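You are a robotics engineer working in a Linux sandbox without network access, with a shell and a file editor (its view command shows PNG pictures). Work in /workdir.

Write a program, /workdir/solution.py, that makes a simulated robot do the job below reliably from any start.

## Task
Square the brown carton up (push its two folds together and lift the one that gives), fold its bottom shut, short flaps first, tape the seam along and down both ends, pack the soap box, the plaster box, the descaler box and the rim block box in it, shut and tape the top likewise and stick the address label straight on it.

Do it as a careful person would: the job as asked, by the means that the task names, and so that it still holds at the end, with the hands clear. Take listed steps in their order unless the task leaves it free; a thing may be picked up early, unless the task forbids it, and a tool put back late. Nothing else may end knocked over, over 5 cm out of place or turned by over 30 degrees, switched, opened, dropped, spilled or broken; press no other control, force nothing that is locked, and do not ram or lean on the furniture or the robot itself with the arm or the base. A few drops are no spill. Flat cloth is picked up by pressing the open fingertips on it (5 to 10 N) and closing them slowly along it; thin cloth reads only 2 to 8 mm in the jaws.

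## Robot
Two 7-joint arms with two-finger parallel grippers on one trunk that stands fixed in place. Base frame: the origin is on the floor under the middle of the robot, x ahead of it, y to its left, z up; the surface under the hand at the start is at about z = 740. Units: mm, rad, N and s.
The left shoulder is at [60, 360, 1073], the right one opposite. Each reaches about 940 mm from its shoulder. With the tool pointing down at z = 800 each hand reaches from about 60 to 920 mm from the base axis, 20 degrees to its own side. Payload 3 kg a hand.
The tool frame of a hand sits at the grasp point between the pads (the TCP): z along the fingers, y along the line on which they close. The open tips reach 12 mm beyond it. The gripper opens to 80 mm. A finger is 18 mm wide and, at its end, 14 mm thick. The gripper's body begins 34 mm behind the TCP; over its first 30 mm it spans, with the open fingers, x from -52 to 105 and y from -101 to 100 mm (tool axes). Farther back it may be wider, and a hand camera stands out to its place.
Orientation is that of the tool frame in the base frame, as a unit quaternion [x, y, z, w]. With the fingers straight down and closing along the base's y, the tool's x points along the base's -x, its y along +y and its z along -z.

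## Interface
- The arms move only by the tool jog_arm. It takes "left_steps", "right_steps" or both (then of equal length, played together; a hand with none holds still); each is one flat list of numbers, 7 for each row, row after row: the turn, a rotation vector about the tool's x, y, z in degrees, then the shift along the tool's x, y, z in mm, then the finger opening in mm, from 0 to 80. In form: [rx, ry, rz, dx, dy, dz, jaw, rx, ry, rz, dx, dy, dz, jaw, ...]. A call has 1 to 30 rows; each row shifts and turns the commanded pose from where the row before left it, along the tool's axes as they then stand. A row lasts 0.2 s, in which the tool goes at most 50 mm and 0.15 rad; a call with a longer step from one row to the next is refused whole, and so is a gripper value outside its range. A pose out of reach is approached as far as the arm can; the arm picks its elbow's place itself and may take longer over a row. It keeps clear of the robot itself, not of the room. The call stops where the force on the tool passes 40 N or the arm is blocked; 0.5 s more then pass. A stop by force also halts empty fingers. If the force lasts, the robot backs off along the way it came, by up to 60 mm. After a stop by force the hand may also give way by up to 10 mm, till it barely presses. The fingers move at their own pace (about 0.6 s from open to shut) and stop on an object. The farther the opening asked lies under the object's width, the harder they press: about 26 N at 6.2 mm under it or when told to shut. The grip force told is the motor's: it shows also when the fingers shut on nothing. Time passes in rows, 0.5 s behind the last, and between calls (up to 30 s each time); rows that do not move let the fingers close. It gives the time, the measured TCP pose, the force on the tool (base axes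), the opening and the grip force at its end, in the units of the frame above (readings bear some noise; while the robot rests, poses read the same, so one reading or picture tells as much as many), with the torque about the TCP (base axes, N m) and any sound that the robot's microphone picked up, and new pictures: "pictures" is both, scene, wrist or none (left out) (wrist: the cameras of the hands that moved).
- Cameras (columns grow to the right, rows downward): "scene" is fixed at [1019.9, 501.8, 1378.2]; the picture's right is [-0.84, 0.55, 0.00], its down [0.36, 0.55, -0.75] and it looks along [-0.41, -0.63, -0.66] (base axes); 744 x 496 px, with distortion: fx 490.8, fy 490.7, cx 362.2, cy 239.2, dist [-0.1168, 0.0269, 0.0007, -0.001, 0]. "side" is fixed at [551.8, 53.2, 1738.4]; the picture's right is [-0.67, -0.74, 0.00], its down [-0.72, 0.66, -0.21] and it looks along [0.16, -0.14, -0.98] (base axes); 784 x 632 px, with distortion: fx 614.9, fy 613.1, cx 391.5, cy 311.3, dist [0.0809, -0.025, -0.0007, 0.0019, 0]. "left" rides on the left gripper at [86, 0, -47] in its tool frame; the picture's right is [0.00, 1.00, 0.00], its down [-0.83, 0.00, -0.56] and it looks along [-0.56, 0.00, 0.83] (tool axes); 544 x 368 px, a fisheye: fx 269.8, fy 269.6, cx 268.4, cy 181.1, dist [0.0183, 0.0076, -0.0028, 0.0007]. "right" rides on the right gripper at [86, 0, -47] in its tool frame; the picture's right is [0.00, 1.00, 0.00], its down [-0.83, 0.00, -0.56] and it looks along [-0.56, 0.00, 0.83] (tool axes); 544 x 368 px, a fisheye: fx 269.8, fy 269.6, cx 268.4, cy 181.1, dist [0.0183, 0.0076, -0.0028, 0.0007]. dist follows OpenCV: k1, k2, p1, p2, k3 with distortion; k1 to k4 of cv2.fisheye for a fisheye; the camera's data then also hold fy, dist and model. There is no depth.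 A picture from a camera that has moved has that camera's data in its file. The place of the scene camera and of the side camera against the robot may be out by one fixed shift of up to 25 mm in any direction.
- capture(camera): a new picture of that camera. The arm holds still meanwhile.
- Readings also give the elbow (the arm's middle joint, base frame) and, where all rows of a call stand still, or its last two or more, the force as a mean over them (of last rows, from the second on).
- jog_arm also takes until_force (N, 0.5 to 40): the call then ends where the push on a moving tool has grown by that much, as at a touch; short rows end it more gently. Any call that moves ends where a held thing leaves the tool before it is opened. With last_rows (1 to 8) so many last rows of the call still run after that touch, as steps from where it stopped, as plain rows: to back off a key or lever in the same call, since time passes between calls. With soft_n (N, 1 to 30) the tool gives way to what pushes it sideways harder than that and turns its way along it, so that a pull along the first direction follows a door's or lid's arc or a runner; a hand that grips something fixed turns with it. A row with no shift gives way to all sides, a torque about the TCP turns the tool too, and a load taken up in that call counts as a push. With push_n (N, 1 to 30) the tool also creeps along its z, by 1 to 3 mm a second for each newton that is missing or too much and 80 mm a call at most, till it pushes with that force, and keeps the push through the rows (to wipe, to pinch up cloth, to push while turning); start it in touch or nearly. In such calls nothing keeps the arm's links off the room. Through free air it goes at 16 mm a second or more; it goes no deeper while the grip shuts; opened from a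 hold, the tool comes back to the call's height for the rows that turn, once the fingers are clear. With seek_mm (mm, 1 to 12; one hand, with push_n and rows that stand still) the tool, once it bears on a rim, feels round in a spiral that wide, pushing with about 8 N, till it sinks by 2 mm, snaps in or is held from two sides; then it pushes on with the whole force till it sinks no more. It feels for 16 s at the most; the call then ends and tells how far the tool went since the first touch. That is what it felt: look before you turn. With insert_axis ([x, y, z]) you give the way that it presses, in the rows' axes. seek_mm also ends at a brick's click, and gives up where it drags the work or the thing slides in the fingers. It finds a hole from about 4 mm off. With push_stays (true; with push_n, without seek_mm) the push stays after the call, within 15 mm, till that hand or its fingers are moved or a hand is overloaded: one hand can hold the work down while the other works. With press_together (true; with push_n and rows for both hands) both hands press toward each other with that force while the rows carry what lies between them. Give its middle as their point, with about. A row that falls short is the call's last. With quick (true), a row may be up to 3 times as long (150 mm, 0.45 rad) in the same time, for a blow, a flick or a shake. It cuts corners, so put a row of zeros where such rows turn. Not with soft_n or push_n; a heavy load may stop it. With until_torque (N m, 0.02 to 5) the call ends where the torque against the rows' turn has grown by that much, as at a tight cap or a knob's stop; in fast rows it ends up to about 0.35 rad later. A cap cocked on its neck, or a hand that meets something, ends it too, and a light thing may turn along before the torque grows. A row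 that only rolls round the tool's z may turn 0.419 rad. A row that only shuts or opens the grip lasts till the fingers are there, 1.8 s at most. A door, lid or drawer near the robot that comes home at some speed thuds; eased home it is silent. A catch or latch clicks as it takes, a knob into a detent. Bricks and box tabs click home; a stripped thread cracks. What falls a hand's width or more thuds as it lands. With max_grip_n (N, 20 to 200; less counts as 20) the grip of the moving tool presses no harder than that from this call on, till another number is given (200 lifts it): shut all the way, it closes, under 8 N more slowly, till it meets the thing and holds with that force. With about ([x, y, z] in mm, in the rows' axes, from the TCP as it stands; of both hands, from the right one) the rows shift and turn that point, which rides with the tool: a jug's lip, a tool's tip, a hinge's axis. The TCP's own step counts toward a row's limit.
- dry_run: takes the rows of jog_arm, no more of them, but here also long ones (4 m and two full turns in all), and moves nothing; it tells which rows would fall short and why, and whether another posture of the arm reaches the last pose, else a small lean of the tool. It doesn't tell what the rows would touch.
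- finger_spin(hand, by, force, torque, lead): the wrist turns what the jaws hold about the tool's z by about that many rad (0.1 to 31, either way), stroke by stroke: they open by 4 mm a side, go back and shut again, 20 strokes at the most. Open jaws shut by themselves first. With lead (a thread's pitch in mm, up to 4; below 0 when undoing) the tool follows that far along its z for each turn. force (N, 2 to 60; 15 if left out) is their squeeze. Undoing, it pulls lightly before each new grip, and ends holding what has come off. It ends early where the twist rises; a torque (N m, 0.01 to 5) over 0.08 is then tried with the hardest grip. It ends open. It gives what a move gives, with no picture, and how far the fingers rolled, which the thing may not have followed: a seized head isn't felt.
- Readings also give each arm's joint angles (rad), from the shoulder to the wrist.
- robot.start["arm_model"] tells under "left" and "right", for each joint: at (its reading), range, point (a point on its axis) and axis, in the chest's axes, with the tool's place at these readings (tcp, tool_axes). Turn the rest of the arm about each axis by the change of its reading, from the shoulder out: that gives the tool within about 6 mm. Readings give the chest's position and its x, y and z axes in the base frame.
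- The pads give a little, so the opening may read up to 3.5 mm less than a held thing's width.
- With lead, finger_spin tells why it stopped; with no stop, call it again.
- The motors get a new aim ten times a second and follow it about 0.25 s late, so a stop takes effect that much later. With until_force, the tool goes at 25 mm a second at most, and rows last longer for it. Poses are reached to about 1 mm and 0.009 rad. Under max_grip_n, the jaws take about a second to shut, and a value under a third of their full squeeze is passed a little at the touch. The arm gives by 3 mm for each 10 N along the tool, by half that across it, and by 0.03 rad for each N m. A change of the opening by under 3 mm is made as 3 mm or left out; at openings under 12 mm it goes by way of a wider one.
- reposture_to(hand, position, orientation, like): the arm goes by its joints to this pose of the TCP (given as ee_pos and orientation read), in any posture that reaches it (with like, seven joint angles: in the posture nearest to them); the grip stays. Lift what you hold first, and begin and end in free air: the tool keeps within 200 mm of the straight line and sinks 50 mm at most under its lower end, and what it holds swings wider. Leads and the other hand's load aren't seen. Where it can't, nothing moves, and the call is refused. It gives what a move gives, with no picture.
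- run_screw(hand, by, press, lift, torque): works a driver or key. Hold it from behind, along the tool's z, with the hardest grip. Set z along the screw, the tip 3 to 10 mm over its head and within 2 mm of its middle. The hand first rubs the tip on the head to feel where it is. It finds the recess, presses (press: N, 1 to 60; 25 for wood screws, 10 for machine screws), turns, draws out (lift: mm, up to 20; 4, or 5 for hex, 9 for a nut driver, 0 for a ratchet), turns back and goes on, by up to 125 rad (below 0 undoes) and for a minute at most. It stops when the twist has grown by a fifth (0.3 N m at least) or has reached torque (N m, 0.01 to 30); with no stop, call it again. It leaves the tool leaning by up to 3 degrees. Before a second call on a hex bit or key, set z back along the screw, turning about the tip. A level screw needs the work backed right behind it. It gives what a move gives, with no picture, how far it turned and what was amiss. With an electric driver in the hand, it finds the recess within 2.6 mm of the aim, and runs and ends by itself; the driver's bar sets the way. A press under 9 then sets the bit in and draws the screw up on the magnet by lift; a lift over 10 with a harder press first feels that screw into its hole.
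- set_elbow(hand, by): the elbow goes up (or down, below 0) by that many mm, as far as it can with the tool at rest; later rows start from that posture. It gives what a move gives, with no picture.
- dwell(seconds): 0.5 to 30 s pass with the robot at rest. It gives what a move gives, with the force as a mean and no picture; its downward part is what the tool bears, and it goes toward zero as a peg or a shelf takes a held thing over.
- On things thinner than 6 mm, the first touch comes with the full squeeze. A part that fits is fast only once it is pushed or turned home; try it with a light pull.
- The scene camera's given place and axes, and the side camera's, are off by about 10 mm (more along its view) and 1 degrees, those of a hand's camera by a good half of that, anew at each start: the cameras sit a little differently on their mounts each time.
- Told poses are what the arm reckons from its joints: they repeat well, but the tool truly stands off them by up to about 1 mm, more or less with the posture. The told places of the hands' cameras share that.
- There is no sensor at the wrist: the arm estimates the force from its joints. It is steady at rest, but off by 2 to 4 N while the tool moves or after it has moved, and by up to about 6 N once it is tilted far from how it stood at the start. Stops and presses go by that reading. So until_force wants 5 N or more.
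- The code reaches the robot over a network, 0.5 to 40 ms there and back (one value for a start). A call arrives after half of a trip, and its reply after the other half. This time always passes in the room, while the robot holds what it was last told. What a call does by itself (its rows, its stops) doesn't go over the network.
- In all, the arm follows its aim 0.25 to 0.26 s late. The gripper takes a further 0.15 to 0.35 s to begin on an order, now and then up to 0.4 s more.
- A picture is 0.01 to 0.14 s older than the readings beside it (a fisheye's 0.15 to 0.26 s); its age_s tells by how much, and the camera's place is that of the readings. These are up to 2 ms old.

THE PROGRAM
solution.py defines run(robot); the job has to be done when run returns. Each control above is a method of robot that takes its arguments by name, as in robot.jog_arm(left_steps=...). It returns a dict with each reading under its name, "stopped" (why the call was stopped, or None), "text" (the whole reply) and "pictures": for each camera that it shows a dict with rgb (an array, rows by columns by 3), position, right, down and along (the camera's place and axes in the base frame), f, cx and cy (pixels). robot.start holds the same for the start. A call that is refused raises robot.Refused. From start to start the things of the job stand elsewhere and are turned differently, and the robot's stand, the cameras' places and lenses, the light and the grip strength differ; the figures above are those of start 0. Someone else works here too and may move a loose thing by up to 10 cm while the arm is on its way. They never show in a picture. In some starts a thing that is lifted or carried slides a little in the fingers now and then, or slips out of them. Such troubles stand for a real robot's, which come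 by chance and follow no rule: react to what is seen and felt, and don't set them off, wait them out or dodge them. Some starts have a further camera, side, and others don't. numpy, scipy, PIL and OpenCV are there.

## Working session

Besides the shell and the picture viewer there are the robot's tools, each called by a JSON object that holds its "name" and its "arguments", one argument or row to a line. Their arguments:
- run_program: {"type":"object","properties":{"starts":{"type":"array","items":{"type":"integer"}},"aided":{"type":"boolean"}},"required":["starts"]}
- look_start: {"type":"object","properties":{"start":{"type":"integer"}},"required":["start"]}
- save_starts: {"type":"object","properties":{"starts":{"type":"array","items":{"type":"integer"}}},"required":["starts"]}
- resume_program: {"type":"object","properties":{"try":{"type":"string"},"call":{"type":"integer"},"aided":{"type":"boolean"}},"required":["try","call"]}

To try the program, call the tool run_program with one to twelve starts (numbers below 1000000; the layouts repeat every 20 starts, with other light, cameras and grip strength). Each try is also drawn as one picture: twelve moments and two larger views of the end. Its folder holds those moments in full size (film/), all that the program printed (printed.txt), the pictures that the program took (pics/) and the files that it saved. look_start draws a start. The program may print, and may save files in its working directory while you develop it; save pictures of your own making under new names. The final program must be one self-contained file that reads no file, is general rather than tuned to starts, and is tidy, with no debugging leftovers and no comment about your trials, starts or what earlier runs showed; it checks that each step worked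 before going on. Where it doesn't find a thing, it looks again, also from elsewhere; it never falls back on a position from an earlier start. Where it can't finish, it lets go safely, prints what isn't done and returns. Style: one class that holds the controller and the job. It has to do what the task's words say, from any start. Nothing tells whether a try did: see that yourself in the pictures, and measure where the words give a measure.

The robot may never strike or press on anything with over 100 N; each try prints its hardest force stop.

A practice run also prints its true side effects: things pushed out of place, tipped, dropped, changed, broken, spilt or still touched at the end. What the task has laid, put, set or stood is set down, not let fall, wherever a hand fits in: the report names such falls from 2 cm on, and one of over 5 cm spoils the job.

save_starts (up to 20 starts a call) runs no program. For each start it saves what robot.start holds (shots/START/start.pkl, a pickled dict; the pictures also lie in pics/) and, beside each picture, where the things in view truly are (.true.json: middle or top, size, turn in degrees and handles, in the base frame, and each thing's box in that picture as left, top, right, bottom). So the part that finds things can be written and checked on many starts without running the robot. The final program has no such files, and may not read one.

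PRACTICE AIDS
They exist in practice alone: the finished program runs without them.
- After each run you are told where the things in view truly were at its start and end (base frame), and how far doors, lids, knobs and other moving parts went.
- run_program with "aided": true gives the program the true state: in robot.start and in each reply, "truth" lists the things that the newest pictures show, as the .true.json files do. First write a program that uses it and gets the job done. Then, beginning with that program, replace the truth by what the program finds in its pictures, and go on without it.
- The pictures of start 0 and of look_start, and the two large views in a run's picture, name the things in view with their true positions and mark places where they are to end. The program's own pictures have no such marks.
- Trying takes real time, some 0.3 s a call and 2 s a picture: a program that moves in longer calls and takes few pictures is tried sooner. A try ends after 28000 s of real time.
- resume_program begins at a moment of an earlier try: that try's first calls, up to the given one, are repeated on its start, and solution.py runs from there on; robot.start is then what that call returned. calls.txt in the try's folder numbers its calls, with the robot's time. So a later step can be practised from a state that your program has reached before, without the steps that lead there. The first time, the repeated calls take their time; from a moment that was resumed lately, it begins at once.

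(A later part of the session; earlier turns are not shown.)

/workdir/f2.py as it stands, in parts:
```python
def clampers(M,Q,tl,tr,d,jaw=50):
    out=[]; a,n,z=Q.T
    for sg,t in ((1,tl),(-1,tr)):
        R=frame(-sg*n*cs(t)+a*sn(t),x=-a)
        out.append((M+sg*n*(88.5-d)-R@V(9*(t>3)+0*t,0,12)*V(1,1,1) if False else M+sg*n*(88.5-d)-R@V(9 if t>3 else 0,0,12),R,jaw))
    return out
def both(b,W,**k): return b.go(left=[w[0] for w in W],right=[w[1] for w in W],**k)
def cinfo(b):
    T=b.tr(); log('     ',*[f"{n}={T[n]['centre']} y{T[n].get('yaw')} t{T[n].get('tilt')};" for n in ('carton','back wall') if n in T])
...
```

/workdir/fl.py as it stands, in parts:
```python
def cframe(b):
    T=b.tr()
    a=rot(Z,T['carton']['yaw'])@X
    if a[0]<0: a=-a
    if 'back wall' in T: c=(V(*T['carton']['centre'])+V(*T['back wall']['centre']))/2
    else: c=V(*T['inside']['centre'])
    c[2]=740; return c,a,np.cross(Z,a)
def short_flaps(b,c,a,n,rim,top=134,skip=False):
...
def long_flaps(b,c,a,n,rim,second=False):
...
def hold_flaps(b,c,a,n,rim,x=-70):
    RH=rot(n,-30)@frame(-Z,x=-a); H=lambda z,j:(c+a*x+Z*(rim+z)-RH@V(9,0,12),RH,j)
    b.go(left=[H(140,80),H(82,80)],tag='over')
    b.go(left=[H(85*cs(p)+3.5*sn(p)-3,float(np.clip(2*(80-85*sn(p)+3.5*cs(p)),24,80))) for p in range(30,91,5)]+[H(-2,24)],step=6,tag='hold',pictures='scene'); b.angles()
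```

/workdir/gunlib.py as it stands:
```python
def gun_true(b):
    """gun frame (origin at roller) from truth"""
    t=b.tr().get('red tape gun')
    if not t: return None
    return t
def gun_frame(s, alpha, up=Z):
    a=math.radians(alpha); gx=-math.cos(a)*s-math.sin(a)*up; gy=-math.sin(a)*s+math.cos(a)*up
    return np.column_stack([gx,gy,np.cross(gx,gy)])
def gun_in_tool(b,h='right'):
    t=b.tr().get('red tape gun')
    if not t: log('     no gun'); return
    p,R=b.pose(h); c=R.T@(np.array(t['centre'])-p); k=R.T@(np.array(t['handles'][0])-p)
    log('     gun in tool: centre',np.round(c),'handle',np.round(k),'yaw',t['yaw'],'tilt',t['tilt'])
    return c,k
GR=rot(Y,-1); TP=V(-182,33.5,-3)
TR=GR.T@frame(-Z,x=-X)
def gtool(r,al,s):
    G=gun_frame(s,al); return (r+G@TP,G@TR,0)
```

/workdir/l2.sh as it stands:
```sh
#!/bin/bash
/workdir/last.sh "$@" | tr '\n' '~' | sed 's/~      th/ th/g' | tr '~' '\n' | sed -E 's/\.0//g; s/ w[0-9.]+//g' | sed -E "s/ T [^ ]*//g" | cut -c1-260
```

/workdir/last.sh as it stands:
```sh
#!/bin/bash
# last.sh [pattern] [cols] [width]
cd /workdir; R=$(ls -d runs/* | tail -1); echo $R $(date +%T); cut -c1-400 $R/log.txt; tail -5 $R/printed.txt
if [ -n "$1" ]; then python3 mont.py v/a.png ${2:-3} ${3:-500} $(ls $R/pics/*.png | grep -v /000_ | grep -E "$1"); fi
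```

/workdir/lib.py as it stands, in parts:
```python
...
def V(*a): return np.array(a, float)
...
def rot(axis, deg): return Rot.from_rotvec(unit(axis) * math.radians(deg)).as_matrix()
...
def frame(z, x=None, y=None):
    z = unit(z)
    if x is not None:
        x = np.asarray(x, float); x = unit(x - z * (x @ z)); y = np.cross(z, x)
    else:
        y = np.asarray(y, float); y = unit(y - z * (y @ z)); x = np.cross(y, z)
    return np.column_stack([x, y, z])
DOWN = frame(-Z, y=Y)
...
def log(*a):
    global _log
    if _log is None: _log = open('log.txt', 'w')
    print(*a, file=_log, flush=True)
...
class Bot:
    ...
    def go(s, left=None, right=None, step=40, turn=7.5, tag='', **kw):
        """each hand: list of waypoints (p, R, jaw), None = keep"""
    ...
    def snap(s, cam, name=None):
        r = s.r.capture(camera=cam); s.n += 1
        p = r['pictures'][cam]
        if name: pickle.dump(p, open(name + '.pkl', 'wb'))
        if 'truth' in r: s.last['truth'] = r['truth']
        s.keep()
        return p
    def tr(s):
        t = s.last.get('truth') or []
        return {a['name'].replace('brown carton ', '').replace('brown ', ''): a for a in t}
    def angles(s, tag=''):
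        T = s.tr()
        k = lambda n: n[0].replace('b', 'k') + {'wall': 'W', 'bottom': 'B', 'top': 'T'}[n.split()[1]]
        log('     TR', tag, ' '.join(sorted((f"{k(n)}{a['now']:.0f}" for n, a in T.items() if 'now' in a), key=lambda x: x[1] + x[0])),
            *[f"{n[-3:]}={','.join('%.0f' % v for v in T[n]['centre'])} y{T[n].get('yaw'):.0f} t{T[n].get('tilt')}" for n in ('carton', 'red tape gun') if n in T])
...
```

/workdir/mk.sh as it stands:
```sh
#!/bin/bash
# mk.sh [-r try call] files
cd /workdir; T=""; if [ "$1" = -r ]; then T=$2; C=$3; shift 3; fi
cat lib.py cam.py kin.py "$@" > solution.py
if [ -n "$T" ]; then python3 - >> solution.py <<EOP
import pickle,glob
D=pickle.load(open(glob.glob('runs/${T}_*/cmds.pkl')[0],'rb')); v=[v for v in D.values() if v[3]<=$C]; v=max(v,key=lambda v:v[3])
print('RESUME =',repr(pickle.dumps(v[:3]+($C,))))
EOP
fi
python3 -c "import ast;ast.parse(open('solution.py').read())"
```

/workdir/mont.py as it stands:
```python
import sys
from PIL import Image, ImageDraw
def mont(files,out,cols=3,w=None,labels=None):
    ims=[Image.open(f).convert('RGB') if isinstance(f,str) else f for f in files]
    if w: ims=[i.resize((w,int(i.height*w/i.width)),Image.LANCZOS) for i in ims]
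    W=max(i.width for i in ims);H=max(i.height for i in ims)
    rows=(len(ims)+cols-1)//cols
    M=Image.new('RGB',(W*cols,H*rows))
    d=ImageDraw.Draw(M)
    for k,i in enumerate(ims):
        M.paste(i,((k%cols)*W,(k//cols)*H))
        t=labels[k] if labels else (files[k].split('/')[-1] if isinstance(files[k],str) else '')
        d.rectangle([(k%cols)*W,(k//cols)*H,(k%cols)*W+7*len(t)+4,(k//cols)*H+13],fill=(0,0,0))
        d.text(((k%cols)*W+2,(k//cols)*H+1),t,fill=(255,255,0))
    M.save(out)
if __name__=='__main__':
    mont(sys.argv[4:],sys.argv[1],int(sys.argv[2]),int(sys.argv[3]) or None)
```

```bash
cd /workdir && cat > pk.py <<'E'
def pack(b,c,a,n):
    T=b.tr()
    def P(x,z,tilt=0,j=0,y=-27,lean=4):
        return (c+a*x+n*y+Z*z,rot(n,-tilt)@rot(a,-lean)@frame(-Z,x=n),j)
    for name,x,tilt,z0,push in (('descaler box',19,5,7+11,1),('rim block box',0,0,3.5+12,0),('soap box',0,0,35.5+4,0),('plaster box',0,0,65.5+4,0)):
        t=T[name]; l,w,h=t['size']; u=rot(Z,t['yaw'])@X; u=u*np.sign(u[1]); g=V(*t['centre'][:2],740+h-2)
        R=rot(np.cross(u,Z),-6)@frame(-Z,x=u)
        b.go(left=[(V(*b.cmd['left'][0][:2],990),),(V(*g[:2],990),R,w+22),(g+Z*50,R,w+22)],tag='over '+name); b.go(left=(g,R,w+22),step=12)
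        b.go(left=[(g,R,0)]*2,max_grip_n=20,tag='grip')
        z=z0+h-2
        b.go(left=[(g+Z*30,R,0),(V(*g[:2],985),R,0),P(0,245,tilt*.3)],step=30,tag='carry',pictures='both')
        b.go(left=[P(0,150,tilt*.3),P(x,z+20,tilt)],step=15,tag='in'); b.go(left=P(x,z,tilt),step=5,tag='set')
        b.go(left=[P(x,z,tilt,w+14)]*3+[P(x,z+15,tilt,w+14)],step=12,tag='release',pictures='both'); cinfo(b); log('   ',b.tr().get(name,{}).get('centre'))
        if push:
            b.go(left=[P(-23,62,-10,0,lean=6),P(-23,62,-10,0,lean=6),P(-23,47,-10,0,lean=6)],step=8,tag='behind')
            b.go(left=[P(-20,47,-10,40,lean=6),P(-12,48,-5,80),P(-2,47,0,80),P(-2,47,0,80),P(-5,50,0,50)],step=4,tag='push',pictures='both'); cinfo(b); log('   ',b.tr().get(name,{}).get('centre'))
        b.go(left=[P(0,150,0,b.jaw['left']),P(0,240,0,b.jaw['left'])],step=20,tag='out'); cinfo(b)
    b.go(left=(V(600,100,1050),DOWN,80)); b.snap('side'); b.angles()
E
cat > e16.py <<'E'
def main(robot):
    b = Bot(robot); b.verbose=True
    b.go(right=(V(500,-500,1000),DOWN,80)); b.snap('side'); b.snap('scene')
    c,a,n=cframe(b); log(c,a)
    pack(b,c,a,n)
E
./mk.sh -r 048 137 sq.py fl.py gunlib.py f2.py pk.py e16.py
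```

```text
(no output)
```

{"name": "resume_program", "arguments": {
  "try": "048_start8",
  "call": 137,
  "aided": true
}}

```text
start 8: the program crashed; ended at 286 s after 3 calls; force stops 0; side effects: none; picture: runs/049_start8/film.png
truly, at the start (base frame, mm): brown carton middle [760.0, -165.0, 742.0], turned -90.0 degrees; soap box middle [770.0, 40.0, 755.0], turned -87.0 degrees; brown carton inside top [715.0, -165.0, 828.0], turned -90.0 degrees; plaster box middle [770.0, 165.0, 753.0], turned -94.0 degrees; descaler box middle [675.0, 40.0, 757.0], turned -92.0 degrees; rim block box middle [675.0, 165.0, 756.0], turned -85.0 degrees; address label middle [895.0, 70.0, 815.0], turned -90.0 degrees; brown carton back bottom flap middle [666.0, -335.0, 752.0], turned to 0.0 degrees (shut 90.0, open 0.0); brown carton right bottom flap middle [670.0, -370.0, 745.0], turned to -0.0 degrees (shut 90.0, open 0.0); brown carton back wall middle [760.0, -335.0, 752.0], turned to 178.0 degrees (shut 90.0, open 0.0); brown carton front bottom flap middle [666.0, -165.0, 742.0], turned to 0.0 degrees (shut 90.0, open 0.0); brown carton right wall middle [760.0, -370.0, 745.0], turned to 2.0 degrees (shut 90.0, open 0.0); brown carton left bottom flap middle [670.0, -130.0, 749.0], turned to 0.0 degrees (shut 90.0, open 0.0); brown carton left wall middle [760.0, -130.0, 749.0], turned to 2.0 degrees (shut 90.0, open 0.0); label feeder middle [921.0, 70.0, 777.0], turned -90.0 degrees; brown carton back top flap middle [854.0, -335.0, 752.0], turned to 0.0 degrees (shut 90.0, open 0.0)
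truly, at the end (base frame, mm): brown carton middle [638.0, -64.0, 792.0], turned 0.0 degrees; soap box middle [770.0, 40.0, 755.0], turned -87.0 degrees; brown carton inside top [638.0, -150.0, 748.0], turned 0.0 degrees; plaster box middle [770.0, 165.0, 753.0], turned -94.0 degrees; descaler box middle [675.0, 40.0, 757.0], turned -92.0 degrees; rim block box middle [675.0, 165.0, 756.0], turned -85.0 degrees; address label middle [895.0, 70.0, 815.0], turned -90.0 degrees; brown carton front top flap middle [638.0, -64.0, 886.0], turned to 0.9 degrees (shut 90.0, open 0.0); brown carton left top flap middle [519.0, -150.0, 882.0], turned to 0.0 degrees (shut 90.0, open 0.0); brown carton right top flap middle [762.0, -151.0, 882.0], turned to 1.2 degrees (shut 90.0, open 0.0); brown carton back top flap middle [644.0, -237.0, 886.0], turned to 0.4 degrees (shut 90.0, open 0.0); brown carton front bottom flap middle [638.0, -107.0, 742.0], turned to 90.2 degrees (shut 90.0, open 0.0); brown carton left wall middle [519.0, -150.0, 792.0], turned to 87.8 degrees (shut 90.0, open 0.0); brown carton right wall middle [763.0, -151.0, 792.0], turned to 87.8 degrees (shut 90.0, open 0.0); brown carton left bottom flap middle [562.0, -149.0, 746.0], turned to 89.9 degrees (shut 90.0, open 0.0); label feeder middle [921.0, 70.0, 777.0], turned -90.0 degrees
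truly, parts that move: brown carton back bottom flap turns from 90 (shut) to 0 (open) degrees: 0 at the start, 0 to 90.2 on the way, 90.2 at the end; brown carton right bottom flap turns from 90 (shut) to 0 (open) degrees: -0 at the start, -0 to 90 on the way, 89.9 at the end; brown carton back wall turns from 90 (shut) to 0 (open) degrees: 178 at the start, 92.2 to 178 on the way, 92.2 at the end; brown carton front bottom flap turns from 90 (shut) to 0 (open) degrees: 0 at the start, 0 to 90.3 on the way, 90.2 at the end; brown carton right wall turns from 90 (shut) to 0 (open) degrees: 2 at the start, 2 to 87.8 on the way, 87.8 at the end; brown carton left bottom flap turns from 90 (shut) to 0 (open) degrees: 0 at the start, 0 to 90 on the way, 89.9 at the end; brown carton left wall turns from 90 (shut) to 0 (open) degrees: 2 at the start, 2 to 87.8 on the way, 87.8 at the end; brown carton back top flap turns from 90 (shut) to 0 (open) degrees: 0 at the start, 0 to 1.2 on the way, 0.4 at the end
Traceback (most recent call last):
  File "solution.py", line 35, in run
    try: main(robot)
         ~~~~^^^^^^^
  File "solution.py", line 368, in main
    c,a,n=cframe(b); log(c,a)
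          ~~~~~~^^^
  File "solution.py", line 257, in cframe
    else: c=V(*T['inside']['centre'])
               ~~~~~~~~~~~^^^^^^^^^^
KeyError: 'centre'
```

```bash
cd /workdir && python3 - <<'E'
s=open('lib.py').read()
s=s.replace("if 'truth' in r: s.last['truth'] = r['truth']","if 'truth' in r: s.last['truth'] = list({t['name']: t for t in (s.last.get('truth') or []) + r['truth']}.values())")
open('lib.py','w').write(s)
s=open('fl.py').read()
s=s.replace("else: c=V(*T['inside']['centre'])","else: c=V(*T['inside'].get('top'))")
open('fl.py','w').write(s)
E
./mk.sh -r 048 137 sq.py fl.py gunlib.py f2.py pk.py e16.py
```

```text
(no output)
```

{"name": "resume_program", "arguments": {
  "try": "048_start8",
  "call": 137,
  "aided": true
}}

```text
start 8: the program ran to its end; ended at 377 s after 39 calls; force stops 0; side effects: none; picture: runs/050_start8/film.png
truly, at the start (base frame, mm): brown carton middle [760.0, -165.0, 742.0], turned -90.0 degrees; soap box middle [770.0, 40.0, 755.0], turned -87.0 degrees; brown carton inside top [715.0, -165.0, 828.0], turned -90.0 degrees; plaster box middle [770.0, 165.0, 753.0], turned -94.0 degrees; descaler box middle [675.0, 40.0, 757.0], turned -92.0 degrees; rim block box middle [675.0, 165.0, 756.0], turned -85.0 degrees; address label middle [895.0, 70.0, 815.0], turned -90.0 degrees; brown carton back bottom flap middle [666.0, -335.0, 752.0], turned to 0.0 degrees (shut 90.0, open 0.0); brown carton right bottom flap middle [670.0, -370.0, 745.0], turned to -0.0 degrees (shut 90.0, open 0.0); brown carton back wall middle [760.0, -335.0, 752.0], turned to 178.0 degrees (shut 90.0, open 0.0); brown carton front bottom flap middle [666.0, -165.0, 742.0], turned to 0.0 degrees (shut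 90.0, open 0.0); brown carton right wall middle [760.0, -370.0, 745.0], turned to 2.0 degrees (shut 90.0, open 0.0); brown carton left bottom flap middle [670.0, -130.0, 749.0], turned to 0.0 degrees (shut 90.0, open 0.0); brown carton left wall middle [760.0, -130.0, 749.0], turned to 2.0 degrees (shut 90.0, open 0.0); label feeder middle [921.0, 70.0, 777.0], turned -90.0 degrees; brown carton back top flap middle [854.0, -335.0, 752.0], turned to 0.0 degrees (shut 90.0, open 0.0)
truly, at the end (base frame, mm): brown carton middle [642.0, -62.0, 792.0], turned 0.0 degrees; soap box middle [638.0, -177.0, 791.0], turned -90.0 degrees; brown carton inside top [642.0, -148.0, 748.0], turned 0.0 degrees; plaster box middle [637.0, -178.0, 819.0], turned -90.0 degrees; descaler box middle [714.0, -175.0, 764.0], turned -90.0 degrees; rim block box middle [637.0, -177.0, 760.0], turned -89.0 degrees; address label middle [895.0, 70.0, 815.0], turned -90.0 degrees; brown carton front top flap middle [642.0, -61.0, 886.0], turned to -0.2 degrees (shut 90.0, open 0.0); brown carton left top flap middle [523.0, -149.0, 882.0], turned to -0.1 degrees (shut 90.0, open 0.0); brown carton back top flap middle [649.0, -235.0, 886.0], turned to 0.4 degrees (shut 90.0, open 0.0); brown carton right top flap middle [766.0, -148.0, 882.0], turned to 1.2 degrees (shut 90.0, open 0.0); brown carton left wall middle [523.0, -149.0, 792.0], turned to 87.8 degrees (shut 90.0, open 0.0); brown carton back wall middle [649.0, -235.0, 792.0], turned to 92.2 degrees (shut 90.0, open 0.0); brown carton front bottom flap middle [642.0, -105.0, 742.0], turned to 90.2 degrees (shut 90.0, open 0.0); brown carton left bottom flap middle [567.0, -147.0, 746.0], turned to 89.9 degrees (shut 90.0, open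 0.0); brown carton right wall middle [767.0, -148.0, 792.0], turned to 87.8 degrees (shut 90.0, open 0.0)
truly, parts that move: brown carton back bottom flap turns from 90 (shut) to 0 (open) degrees: 0 at the start, 0 to 90.2 on the way, 90.2 at the end; brown carton right bottom flap turns from 90 (shut) to 0 (open) degrees: -0 at the start, -0 to 89.9 on the way, 89.9 at the end; brown carton back wall turns from 90 (shut) to 0 (open) degrees: 178 at the start, 92.2 to 178 on the way, 92.2 at the end; brown carton front bottom flap turns from 90 (shut) to 0 (open) degrees: 0 at the start, 0 to 90.2 on the way, 90.2 at the end; brown carton right wall turns from 90 (shut) to 0 (open) degrees: 2 at the start, 2 to 87.8 on the way, 87.8 at the end; brown carton left bottom flap turns from 90 (shut) to 0 (open) degrees: 0 at the start, 0 to 89.9 on the way, 89.9 at the end; brown carton left wall turns from 90 (shut) to 0 (open) degrees: 2 at the start, 2 to 87.8 on the way, 87.8 at the end; brown carton back top flap turns from 90 (shut) to 0 (open) degrees: 0 at the start, 0 to 0.4 on the way, 0.4 at the end
```

```bash
cd /workdir && ./l2.sh 'left' 4 400 | cut -c1-200 | grep -v carton= | sed -E 's/ q [^|]*$//' | head -32; tail -3 runs/050*/log.txt; python3 mont.py v/a.png 4 400 $(ls runs/050*/pics/*left.png | grep -v /000_ | head -8)
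```

```text
runs/050_start8 00:38:13
[138] 286s  | r 500,-498,1002 err 0,2,2/0 F 0.4,0.8,1.1
[ 638. -150.  740.] [1. 0. 0.]
[141] 289s over descaler box | l 674,38,821 err -1,-2,-1/0 F 0.9,2.9,-0.9
[142] 290s  | l 674,38,772 err -1,-2,0/0 F 0.4,4.8,-0.4
[143] 293s grip | l 674,37,772 err -1,-3,0/0 F 0.7,4.3,-0.7
[144] 297s carry | l 638,-179,986 F 0.2,3.2,-2.1
[145] 300s in | l 656,-180,811 err -1,-3,1/0 F -0.9,2.6,-2
[146] 301s set | l 656,-180,791 err -1,-3,1/0 F -0.3,3.3,-1
[147] 303s release | l 656,-180,806 err -0,-3,1/0 F -0.9,0.6,-1.7
    [658, -177, 763]
[148] 306s behind | l 614,-180,788 err -1,-3,1/0 F -1.5,2.7,1.3
[149] 309s push | l 632,-180,791 err -1,-3,1/0 F -0.5,2,-0.3
    [714, -175, 764]
[150] 312s out | l 637,-180,982 err -1,-3,2/0 F 0.7,2.8,-1.1
[151] 315s over rim block box | l 674,161,820 err -1,-4,0/0 F 0.6,2.7,-2.4
[152] 317s  | l 674,162,771 err -1,-3,1/0 F -1.6,2.2,-1
[153] 319s grip | l 674,162,771 err -1,-3,1/0 F -1.3,2.4,-1.3
[154] 324s carry | l 637,-180,987 err -1,-3,2/0 F -1.4,3.5,0.2
[155] 327s in | l 637,-181,807 err -1,-4,2/0 F -0.7,2.3,-1.2
[156] 328s set | l 637,-181,788 err -1,-4,2/0 F -0.4,2.5,-1.6
[157] 330s release | l 636,-181,802 err -2,-4,2/0 F -1.4,1.2,-2.2
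    [637, -177, 760]
[158] 333s out | l 637,-181,982 err -1,-4,2/0 F 0.5,1.4,-2.8
[159] 336s over soap box | l 769,36,820 err -1,-4,2/0 F -2.1,2.9,-0.3
[160] 338s  | l 771,36,780 err 1,-4,12/2 F -8.2,4.7,16.2
[161] 340s grip | l 772,35,780 err 2,-5,12/2 F -4,3,15.8
[162] 344s carry | l 638,-181,988 err -0,-4,3/0 F 1.2,2.5,-2.1
[163] 347s in | l 637,-182,831 err -1,-5,3/0 F -1.2,2.4,-1.6
[164] 348s set | l 638,-182,815 err -0,-5,8/1 F -2.4,2.1,7.5
[165] 351s release | l 636,-182,825 err -2,-4,3/1 F -0.2,1,-2.3
    [638, -177, 791]
      carton=[642.0, -62.0, 792.0] y0.0 t90; back wall=[649.0, -235.0, 792.0] yNone tNone;
[175] 377s  | l 599,94,1053 err -1,-6,3/0 F -1.0,1.7,-0.2 w79.9 T 0.09,-0.01,-0.01 q 0.4,0.2,0.1,1.9,-0.0,1.1,0.5
     TR  fB90 lB90 fT-0 kT0 lT-0 rT1 kW92 lW88 rW88 ton=642,-62,792 y0 t90
```

View /workdir/v/a.png

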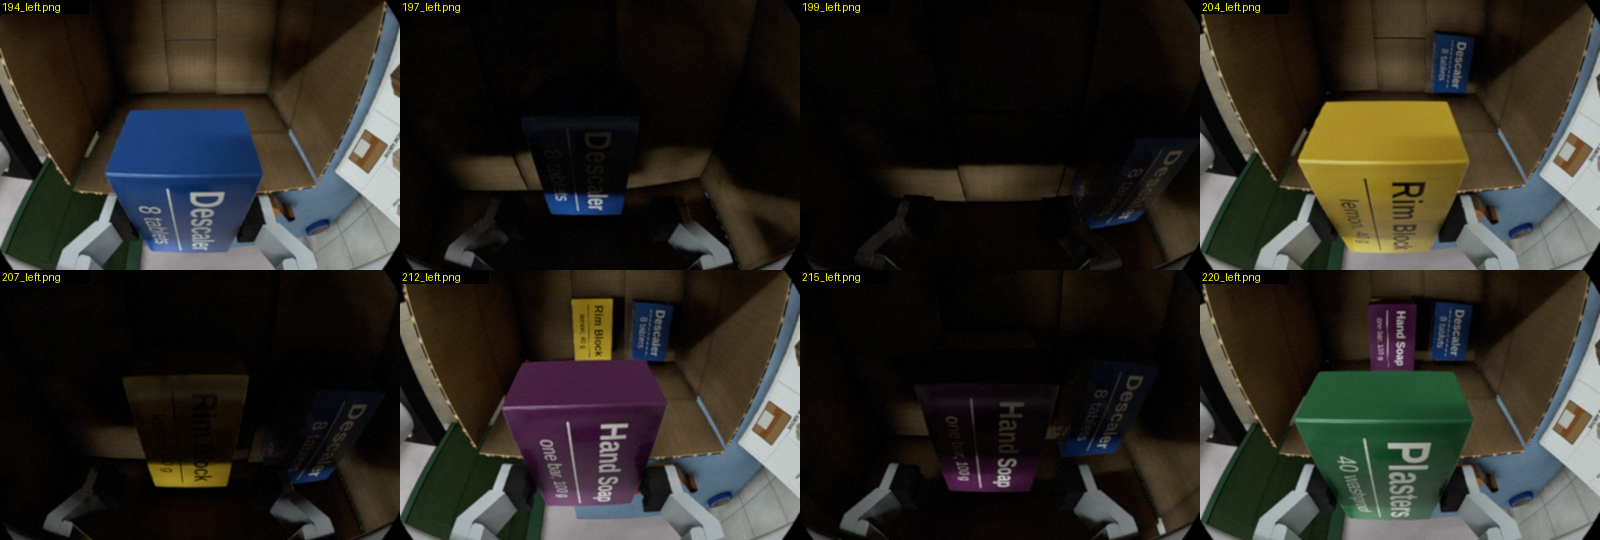

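```bash
cd /workdir && cat >> f2.py <<'E'
def shift(b,c,a,c1,psi1):
    psi=math.degrees(math.atan2(-a[1],a[0]))
    def H(c,psi,d,dz=0):
        Q=rot(Z,-psi); return clampers(c+Q@V(-45,0,70+dz),Q@rot(Y,90),20,20,d,80)
    both(b,[H(c,psi,-70,170),H(c,psi,-30,20),H(c,psi,-12)],step=25,tag='approach'); both(b,[H(c,psi,5)],step=3,tag='clamp')
    both(b,[H(c,psi,5,3),H(c1,psi1,5,3),H(c1,psi1,5)],step=8,turn=3,tag='shift'); both(b,[H(c1,psi1,-25)],step=6,tag='open',pictures='scene'); cinfo(b)
    both(b,[H(c1,psi1,-50,170)],tag='away')
E
cat > e16.py <<'E'
def main(robot):
    b = Bot(robot); rim=102
    b.snap('side'); b.snap('scene'); c,a,n=cframe(b); log(c,a)
    shift(b,c,a,V(690,-175,740),19)
    b.snap('side'); b.snap('scene'); c,a,n=cframe(b); log(c,a)
    short_flaps(b,c,a,n,rim)
    b.snap('side'); b.snap('scene'); c,a,n=cframe(b); log(c,a)
    long_flaps(b,c,a,n,rim)
    b.snap('side'); b.snap('scene'); c,a,n=cframe(b); log(c,a); b.mem.update(c=c,a=a)
    G0=rot(Z,9); g=V(695,-619,769)+G0@V(48,0,-3); R=frame(-Z,x=-G0[:,0])
    b.go(right=[(V(680,-450,1000),frame(-Z,x=-X-Y*.3),50),(g+120*Z,R,50)],tag='to gun')
    hold_flaps(b,c,a,n,rim)
E
./mk.sh -r 050 175 sq.py fl.py gunlib.py f2.py pk.py e16.py
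```

```text
(no output)
```

{"name": "resume_program", "arguments": {
  "try": "050_start8",
  "call": 175,
  "aided": true
}}

```text
start 8: the program ran to its end; ended at 395 s after 11 calls; force stops 0; side effects: supplies back top is still touched; picture: runs/051_start8/film.png
truly, at the start (base frame, mm): brown carton middle [760.0, -165.0, 742.0], turned -90.0 degrees; soap box middle [770.0, 40.0, 755.0], turned -87.0 degrees; brown carton inside top [715.0, -165.0, 828.0], turned -90.0 degrees; plaster box middle [770.0, 165.0, 753.0], turned -94.0 degrees; descaler box middle [675.0, 40.0, 757.0], turned -92.0 degrees; rim block box middle [675.0, 165.0, 756.0], turned -85.0 degrees; address label middle [895.0, 70.0, 815.0], turned -90.0 degrees; brown carton back bottom flap middle [666.0, -335.0, 752.0], turned to 0.0 degrees (shut 90.0, open 0.0); brown carton right bottom flap middle [670.0, -370.0, 745.0], turned to -0.0 degrees (shut 90.0, open 0.0); brown carton back wall middle [760.0, -335.0, 752.0], turned to 178.0 degrees (shut 90.0, open 0.0); brown carton front bottom flap middle [666.0, -165.0, 742.0], turned to 0.0 degrees (shut 90.0, open 0.0); brown carton right wall middle [760.0, -370.0, 745.0], turned to 2.0 degrees (shut 90.0, open 0.0); brown carton left bottom flap middle [670.0, -130.0, 749.0], turned to 0.0 degrees (shut 90.0, open 0.0); brown carton left wall middle [760.0, -130.0, 749.0], turned to 2.0 degrees (shut 90.0, open 0.0); label feeder middle [921.0, 70.0, 777.0], turned -90.0 degrees; brown carton back top flap middle [854.0, -335.0, 752.0], turned to 0.0 degrees (shut 90.0, open 0.0)
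truly, at the end (base frame, mm): brown carton middle [642.0, -72.0, 792.0], turned 4.0 degrees; soap box middle [645.0, -187.0, 791.0], turned -87.0 degrees; plaster box middle [645.0, -188.0, 819.0], turned -86.0 degrees; descaler box middle [722.0, -180.0, 764.0], turned -86.0 degrees; rim block box middle [645.0, -187.0, 760.0], turned -86.0 degrees; address label middle [895.0, 70.0, 815.0], turned -90.0 degrees; brown carton left top flap middle [529.0, -166.0, 882.0], turned to -0.1 degrees (shut 90.0, open 0.0); brown carton right top flap middle [772.0, -150.0, 882.0], turned to 1.2 degrees (shut 90.0, open 0.0); brown carton front top flap middle [642.0, -73.0, 886.0], turned to 1.5 degrees (shut 90.0, open 0.0); brown carton back top flap middle [660.0, -242.0, 886.0], turned to 3.4 degrees (shut 90.0, open 0.0); brown carton left wall middle [530.0, -166.0, 792.0], turned to 87.8 degrees (shut 90.0, open 0.0); brown carton right wall middle [773.0, -150.0, 792.0], turned to 87.8 degrees (shut 90.0, open 0.0); brown carton back wall middle [660.0, -244.0, 792.0], turned to 92.2 degrees (shut 90.0, open 0.0); brown carton left bottom flap middle [572.0, -162.0, 746.0], turned to 89.9 degrees (shut 90.0, open 0.0); brown carton right bottom flap middle [730.0, -154.0, 746.0], turned to 89.9 degrees (shut 90.0, open 0.0); brown carton front bottom flap middle [645.0, -115.0, 742.0], turned to 90.1 degrees (shut 90.0, open 0.0)
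truly, parts that move: brown carton back bottom flap turns from 90 (shut) to 0 (open) degrees: 0 at the start, 0 to 90.2 on the way, 90.2 at the end; brown carton right bottom flap turns from 90 (shut) to 0 (open) degrees: -0 at the start, -0 to 89.9 on the way, 89.9 at the end; brown carton back wall turns from 90 (shut) to 0 (open) degrees: 178 at the start, 92.2 to 178 on the way, 92.2 at the end; brown carton front bottom flap turns from 90 (shut) to 0 (open) degrees: 0 at the start, 0 to 90.2 on the way, 90.1 at the end; brown carton right wall turns from 90 (shut) to 0 (open) degrees: 2 at the start, 2 to 87.8 on the way, 87.8 at the end; brown carton left bottom flap turns from 90 (shut) to 0 (open) degrees: 0 at the start, 0 to 89.9 on the way, 89.9 at the end; brown carton left wall turns from 90 (shut) to 0 (open) degrees: 2 at the start, 2 to 87.8 on the way, 87.8 at the end; brown carton back top flap turns from 90 (shut) to 0 (open) degrees: 0 at the start, 0 to 3.4 on the way, 3.4 at the end
```

```bash
cd /workdir && ./l2.sh 'scene' 3 500 | cut -c1-220
```

```text
runs/051_start8 00:42:38
[ 645.5 -148.5  740. ] [1. 0. 0.]
[178] 382s approach | l 600,-41,809 err -1,-7,3/0 F 0.3,3.9,-2.2 | r 601,-260,807 err 1,4,2/1 F -0.2,0.3,1.9
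[179] 384s clamp | l 602,-48,808 err 1,3,2/0 F -1.1,20.7,-4.4 | r 604,-252,807 err 3,-6,2/0 F -0.2,-15.1,0.8
[180] 387s shift | l 683,-66,809 err 4,2,4/0 F 5.4,19.9,-3.3 | r 616,-259,807 err 1,-6,1/0 F -5.3,-15.4,-0.1
[181] 389s open | l 688,-47,809 err -1,-7,3/1 F 1.4,4.2,-3.1 | r 607,-278,808 err 2,3,2/0 F 0.4,0.6,-0.1
      carton=[692, -85, 792] y-19 t90; back wall=[642, -251, 792] yNone tNone;
[182] 390s away | l 695,-22,979 err -2,-7,3/0 F 1.1,5.4,-4.3 | r 599,-302,977 err 2,3,1/0 F 0.4,-0.2,0.6
[ 667. -168.  740.] [ 0.94551858 -0.32556815  0.        ]
[185] 395s over | l 528,-108,959 err 55,21,10/43 F -0.4,3.1,-1.2 | r 776,-228,965 err -67,-27,5/47 F -1,-1.6,3.1
     ! right hand out of reach, approached as far as the arm can: row 19 (row 19: joint 5, 6 at its end (1 is at the shoulder); short by 8 mm and 07 rad)
     resync left
     resync right
ABORT
```

```bash
cd /workdir && sed -i 's/Q@V(-45,0,70+dz)/Q@V(-25,0,70+dz)/; s/\[H(c,psi,5,3),H(c1,psi1,5,3),H(c1,psi1,5)\]/[H(c,psi,5,12),H(c1,psi1,5,12),H(c1,psi1,5)]/' f2.py && cat >> f2.py <<'E'
def home(b,z=1020):
    b.go(left=(V(600,60,z),DOWN,80),right=(V(620,-400,z),DOWN,80),tag='home')
E
sed -i 's/    shift(b,c,a,V(690,-175,740),19)/    shift(b,c,a,V(690,-175,740),19); home(b)/' e16.py && ./mk.sh -r 050 175 sq.py fl.py gunlib.py f2.py pk.py e16.py
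```

```text
(no output)
```

{"name": "resume_program", "arguments": {
  "try": "050_start8",
  "call": 175,
  "aided": true
}}

```text
start 8: the program ran to its end; ended at 405 s after 15 calls; force stops 0; side effects: supplies left top is still touched; supplies right top is still touched; picture: runs/052_start8/film.png
truly, at the start (base frame, mm): brown carton middle [760.0, -165.0, 742.0], turned -90.0 degrees; soap box middle [770.0, 40.0, 755.0], turned -87.0 degrees; brown carton inside top [715.0, -165.0, 828.0], turned -90.0 degrees; plaster box middle [770.0, 165.0, 753.0], turned -94.0 degrees; descaler box middle [675.0, 40.0, 757.0], turned -92.0 degrees; rim block box middle [675.0, 165.0, 756.0], turned -85.0 degrees; address label middle [895.0, 70.0, 815.0], turned -90.0 degrees; brown carton back bottom flap middle [666.0, -335.0, 752.0], turned to 0.0 degrees (shut 90.0, open 0.0); brown carton right bottom flap middle [670.0, -370.0, 745.0], turned to -0.0 degrees (shut 90.0, open 0.0); brown carton back wall middle [760.0, -335.0, 752.0], turned to 178.0 degrees (shut 90.0, open 0.0); brown carton front bottom flap middle [666.0, -165.0, 742.0], turned to 0.0 degrees (shut 90.0, open 0.0); brown carton right wall middle [760.0, -370.0, 745.0], turned to 2.0 degrees (shut 90.0, open 0.0); brown carton left bottom flap middle [670.0, -130.0, 749.0], turned to 0.0 degrees (shut 90.0, open 0.0); brown carton left wall middle [760.0, -130.0, 749.0], turned to 2.0 degrees (shut 90.0, open 0.0); label feeder middle [921.0, 70.0, 777.0], turned -90.0 degrees; brown carton back top flap middle [854.0, -335.0, 752.0], turned to 0.0 degrees (shut 90.0, open 0.0)
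truly, at the end (base frame, mm): brown carton middle [692.0, -85.0, 792.0], turned -19.0 degrees; soap box middle [651.0, -194.0, 790.0], turned -109.0 degrees; plaster box middle [650.0, -194.0, 818.0], turned -109.0 degrees; descaler box middle [724.0, -216.0, 764.0], turned -109.0 degrees; rim block box middle [650.0, -194.0, 759.0], turned -108.0 degrees; address label middle [895.0, 70.0, 815.0], turned -90.0 degrees; brown carton right top flap middle [743.0, -196.0, 826.0], turned to 107.5 degrees (shut 90.0, open 0.0); brown carton left wall middle [552.0, -130.0, 792.0], turned to 87.8 degrees (shut 90.0, open 0.0); brown carton left top flap middle [593.0, -142.0, 836.0], turned to 94.3 degrees (shut 90.0, open 0.0); brown carton right wall middle [783.0, -208.0, 792.0], turned to 87.8 degrees (shut 90.0, open 0.0); brown carton left bottom flap middle [593.0, -142.0, 745.0], turned to 89.9 degrees (shut 90.0, open 0.0); brown carton right bottom flap middle [741.0, -195.0, 746.0], turned to 89.9 degrees (shut 90.0, open 0.0); brown carton front top flap middle [692.0, -85.0, 886.0], turned to -0.2 degrees (shut 90.0, open 0.0); brown carton back top flap middle [643.0, -252.0, 886.0], turned to 0.4 degrees (shut 90.0, open 0.0); brown carton back wall middle [642.0, -252.0, 792.0], turned to 92.2 degrees (shut 90.0, open 0.0); brown carton back bottom flap middle [656.0, -211.0, 742.0], turned to 90.1 degrees (shut 90.0, open 0.0)
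truly, parts that move: brown carton back bottom flap turns from 90 (shut) to 0 (open) degrees: 0 at the start, 0 to 90.2 on the way, 90.1 at the end; brown carton right bottom flap turns from 90 (shut) to 0 (open) degrees: -0 at the start, -0 to 89.9 on the way, 89.9 at the end; brown carton back wall turns from 90 (shut) to 0 (open) degrees: 178 at the start, 92.2 to 178 on the way, 92.2 at the end; brown carton front bottom flap turns from 90 (shut) to 0 (open) degrees: 0 at the start, 0 to 90.2 on the way, 90.2 at the end; brown carton right wall turns from 90 (shut) to 0 (open) degrees: 2 at the start, 2 to 87.8 on the way, 87.8 at the end; brown carton left bottom flap turns from 90 (shut) to 0 (open) degrees: 0 at the start, 0 to 89.9 on the way, 89.9 at the end; brown carton left wall turns from 90 (shut) to 0 (open) degrees: 2 at the start, 2 to 87.8 on the way, 87.8 at the end; brown carton back top flap turns from 90 (shut) to 0 (open) degrees: 0 at the start, 0 to 0.4 on the way, 0.4 at the end
```

```bash
cd /workdir && ./l2.sh 'scene' 3 500 | cut -c1-220; grep -n "Q@V(" f2.py | tail -1; grep -n "def shift" -A3 solution.py | tail -3
```

```text
runs/052_start8 00:44:30
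[ 645.5 -148.5  740. ] [1. 0. 0.]
[178] 382s approach | l 620,-41,809 err -1,-7,3/0 F 0.8,3.5,-2.2 | r 622,-261,808 err 1,2,2/0 F -0.8,1,1.4
[179] 384s clamp | l 623,-48,808 err 2,2,2/0 F -0.4,21,-3.3 | r 623,-253,808 err 3,-6,2/0 F 0.2,-16,0.4
[180] 388s shift | l 702,-72,810 err 4,2,4/0 F 7.6,18.3,-3.3 | r 634,-266,806 err -0,-6,1/0 F -6,-13.6,1.1
[181] 389s open | l 707,-53,809 err -1,-7,4/0 F -0.1,3.8,-4 | r 626,-285,808 err 1,3,2/0 F 0.9,0.5,-0.8
      carton=[692, -85, 792] y-19 t90; back wall=[642, -251, 792] yNone tNone;
[182] 391s away | l 714,-29,978 err -2,-7,3/0 F 2.3,3.2,-3 | r 618,-310,977 err 2,2,2/0 F 0,0.8,-0.2
[183] 395s home | l 599,53,1023 err -1,-7,3/0 F 1.1,2,-0.8 | r 623,-398,1022 err 3,2,2/0 F 0.4,-1,1.1
[ 667. -168.  740.] [ 0.94551858 -0.32556815  0.        ]
[186] 399s over | l 473,-137,952 err -1,-8,3/0 F -0.4,3.1,0.6 | r 845,-199,962 err 2,2,2/0 F 0,0.9,1.1
[187] 400s  | l 473,-136,897 err -1,-7,4/0 F -0.2,2.5,2 | r 846,-199,916 err 2,2,1/0 F -0.6,-0.6,2
     TR  kB90 lB90 rB90 fT-0 kT0 lT-0 rT3 kW92 lW88 rW88 ton=692,-85,792 y-19 t90
[188] 403s ph(10, 30, 60, 90) | l 536,-158,850 err 0,-8,8/1 F -1.4,2.7,6.7 | r 787,-180,866 err 1,2,3/1 F -1.2,-0.9,5.7
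     TR  kB90 lB90 rB90 fT-0 kT0 lT80 rT84 kW92 lW88 rW88 ton=692,-85,792 y-19 t90
[189] 405s ph(110, 120) | l 535,-158,841 err 5,-9,15/2 F 6.7,-1.1,16 | r 792,-179,850 err -0,4,4/1 F -5.1,1.4,6.4
     resync left
ABORT
33:        Q=rot(Z,-psi); return clampers(c+Q@V(-25,0,70+dz),Q@rot(Y,90),20,20,d,80)
348-    psi=math.degrees(math.atan2(-a[1],a[0]))
349-    def H(c,psi,d,dz=0):
350-        Q=rot(Z,-psi); return clampers(c+Q@V(-25,0,70+dz),Q@rot(Y,90),20,20,d,80)
```

View /workdir/runs/052_start8/film.png

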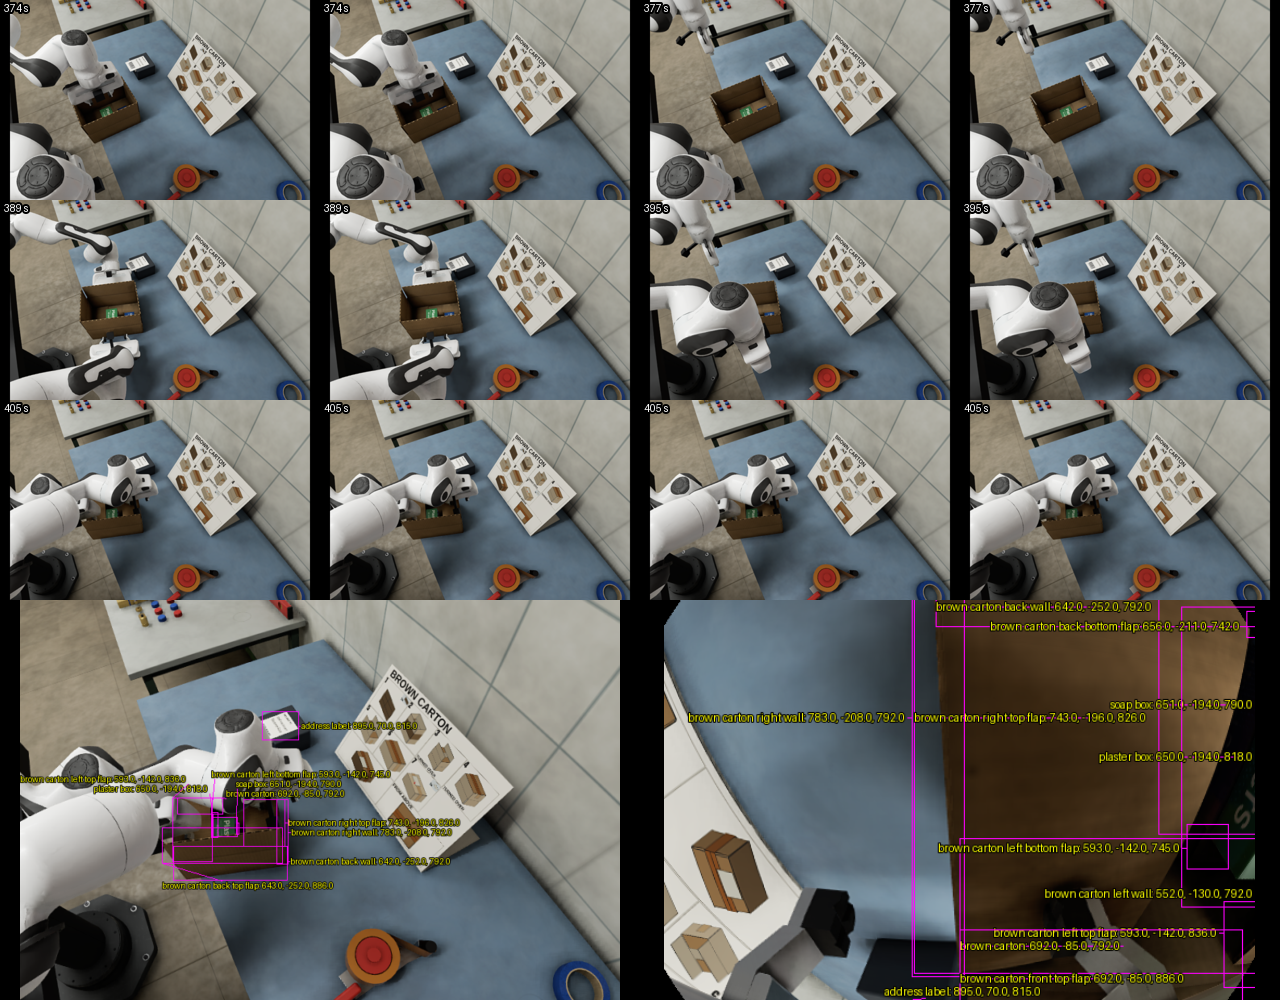

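```bash
cd /workdir && python3 - <<'E'
s=open('pk.py').read()
s=s.replace("(('descaler box',19,5,7+11,1),('rim block box',0,0,3.5+12,0),('soap box',0,0,35.5+4,0),('plaster box',0,0,65.5+4,0))","(('descaler box',18,5,7+10,64),('plaster box',18,5,7+14,15),('rim block box',-17,-3,7+10,0),('soap box',0,0,39+5,0))")
s=s.replace("""            b.go(left=[P(-23,62,-10,0,lean=6),P(-23,62,-10,0,lean=6),P(-23,47,-10,0,lean=6)],step=8,tag='behind')
            b.go(left=[P(-20,47,-10,40,lean=6),P(-12,48,-5,80),P(-2,47,0,80),P(-2,47,0,80),P(-5,50,0,50)],step=4,tag='push',pictures='both')""",
"""            zt=7+h+4
            b.go(left=[P(-23,62,-10,0,lean=6),P(-23,62,-10,0,lean=6),P(-23,zt,-10,0,lean=6)],step=8,tag='behind')
            b.go(left=[P(-20,zt,-10,40,lean=6),P(-12,zt+3,-5,80),P(push-54,zt+2,0,80),P(push-54,zt+2,0,80),P(0,50,0,50)] if push>30 else [P(-20,zt,-10,42,lean=6)]*4+[P(-20,zt+10,-8,20)],step=4,tag='push',pictures='both')""")
s=s.replace("        z=z0+h-2\n","        z=z0+h-2\n").replace("        t=T[name]; l,w,h=t['size']","        t=T[name]; l,w,h=t['size']").replace("740+h-2)\n","740+h-2)\n        if g[0]>750: g[2]+=0\n")
s=s.replace("R=rot(np.cross(u,Z),-6)@frame(-Z,x=u)","R=rot(u,-12*(g[0]>750))@rot(np.cross(u,Z),-6)@frame(-Z,x=u)")
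s=s.replace("        b.go(left=[P(0,150,tilt*.3)","        if 'left wall' in b.tr() and 'right wall' in b.tr(): c=(V(*b.tr()['left wall']['centre'])+V(*b.tr()['right wall']['centre']))/2*V(1,1,0)+740*Z; log(c)\n        b.go(left=[P(0,150,tilt*.3)")
open('pk.py','w').write(s)
s=open('f2.py').read()
s=s.replace("step=25,tag='approach'); both(b,[H(c,psi,5)],step=3,tag='clamp')","step=25,tag='approach',pictures='scene'); cinfo(b); both(b,[H(c,psi,5)],step=3,tag='clamp'); cinfo(b); both(b,[H(c,psi,5,12)],step=6); cinfo(b)")
s=s.replace("step=8,turn=3,tag='shift');","step=8,turn=3,tag='shift'); cinfo(b);")
open('f2.py','w').write(s)
s=open('e16.py').read()
s=s.replace("    b.snap('side'); b.snap('scene'); c,a,n=cframe(b); log(c,a)\n    shift","    b.go(right=(V(500,-500,1000),DOWN,80)); b.snap('side'); b.snap('scene'); pack(b,V(641,-150.5,740),X,Y)\n    b.snap('side'); b.snap('scene'); c,a,n=cframe(b); log(c,a)\n    shift")
open('e16.py','w').write(s)
E
./mk.sh -r 048 137 sq.py fl.py gunlib.py f2.py pk.py e16.py
```

```text
(no output)
```

{"name": "resume_program", "arguments": {
  "try": "048_start8",
  "call": 137,
  "aided": true
}}

```text
start 8: the program ran to its end; ended at 476 s after 85 calls; force stops 0; side effects: supplies back top is still touched; supplies front top is still touched; plaster box was let fall 2 cm into its place; picture: runs/053_start8/film.png
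truly, at the start (base frame, mm): brown carton middle [760.0, -165.0, 742.0], turned -90.0 degrees; soap box middle [770.0, 40.0, 755.0], turned -87.0 degrees; brown carton inside top [715.0, -165.0, 828.0], turned -90.0 degrees; plaster box middle [770.0, 165.0, 753.0], turned -94.0 degrees; descaler box middle [675.0, 40.0, 757.0], turned -92.0 degrees; rim block box middle [675.0, 165.0, 756.0], turned -85.0 degrees; address label middle [895.0, 70.0, 815.0], turned -90.0 degrees; brown carton back bottom flap middle [666.0, -335.0, 752.0], turned to 0.0 degrees (shut 90.0, open 0.0); brown carton right bottom flap middle [670.0, -370.0, 745.0], turned to -0.0 degrees (shut 90.0, open 0.0); brown carton back wall middle [760.0, -335.0, 752.0], turned to 178.0 degrees (shut 90.0, open 0.0); brown carton front bottom flap middle [666.0, -165.0, 742.0], turned to 0.0 degrees (shut 90.0, open 0.0); brown carton right wall middle [760.0, -370.0, 745.0], turned to 2.0 degrees (shut 90.0, open 0.0); brown carton left bottom flap middle [670.0, -130.0, 749.0], turned to 0.0 degrees (shut 90.0, open 0.0); brown carton left wall middle [760.0, -130.0, 749.0], turned to 2.0 degrees (shut 90.0, open 0.0); label feeder middle [921.0, 70.0, 777.0], turned -90.0 degrees; brown carton back top flap middle [854.0, -335.0, 752.0], turned to 0.0 degrees (shut 90.0, open 0.0)
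truly, at the end (base frame, mm): brown carton middle [710.0, -83.0, 792.0], turned -22.0 degrees; soap box middle [665.0, -189.0, 791.0], turned -112.0 degrees; plaster box middle [700.0, -199.0, 760.0], turned -114.0 degrees; descaler box middle [747.0, -220.0, 764.0], turned -114.0 degrees; rim block box middle [649.0, -181.0, 762.0], turned -113.0 degrees; address label middle [895.0, 70.0, 815.0], turned -90.0 degrees; brown carton left top flap middle [605.0, -134.0, 840.0], turned to 88.8 degrees (shut 90.0, open 0.0); brown carton back top flap middle [661.0, -206.0, 854.0], turned to 74.8 degrees (shut 90.0, open 0.0); brown carton front top flap middle [697.0, -114.0, 871.0], turned to 50.4 degrees (shut 90.0, open 0.0); brown carton left wall middle [564.0, -118.0, 792.0], turned to 89.8 degrees (shut 90.0, open 0.0); brown carton back wall middle [646.0, -244.0, 792.0], turned to 90.1 degrees (shut 90.0, open 0.0); brown carton left bottom flap middle [605.0, -134.0, 745.0], turned to 89.7 degrees (shut 90.0, open 0.0); red tape gun middle [785.0, -585.0, 769.0], turned 9.0 degrees; brown carton right top flap middle [751.0, -193.0, 840.0], turned to 88.9 degrees (shut 90.0, open 0.0); brown carton front bottom flap middle [694.0, -123.0, 742.0], turned to 90.0 degrees (shut 90.0, open 0.0); brown carton right bottom flap middle [751.0, -193.0, 745.0], turned to 89.7 degrees (shut 90.0, open 0.0)
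truly, parts that move: brown carton back bottom flap turns from 90 (shut) to 0 (open) degrees: 0 at the start, 0 to 90.2 on the way, 90.1 at the end; brown carton right bottom flap turns from 90 (shut) to 0 (open) degrees: -0 at the start, -0 to 89.9 on the way, 89.7 at the end; brown carton back wall turns from 90 (shut) to 0 (open) degrees: 178 at the start, 90.1 to 178 on the way, 90.1 at the end; brown carton front bottom flap turns from 90 (shut) to 0 (open) degrees: 0 at the start, 0 to 90.2 on the way, 90 at the end; brown carton right wall turns from 90 (shut) to 0 (open) degrees: 2 at the start, 2 to 89.8 on the way, 89.8 at the end; brown carton left bottom flap turns from 90 (shut) to 0 (open) degrees: 0 at the start, 0 to 89.9 on the way, 89.7 at the end; brown carton left wall turns from 90 (shut) to 0 (open) degrees: 2 at the start, 2 to 89.8 on the way, 89.8 at the end; brown carton back top flap turns from 90 (shut) to 0 (open) degrees: 0 at the start, -0.5 to 80.2 on the way, 74.8 at the end
```

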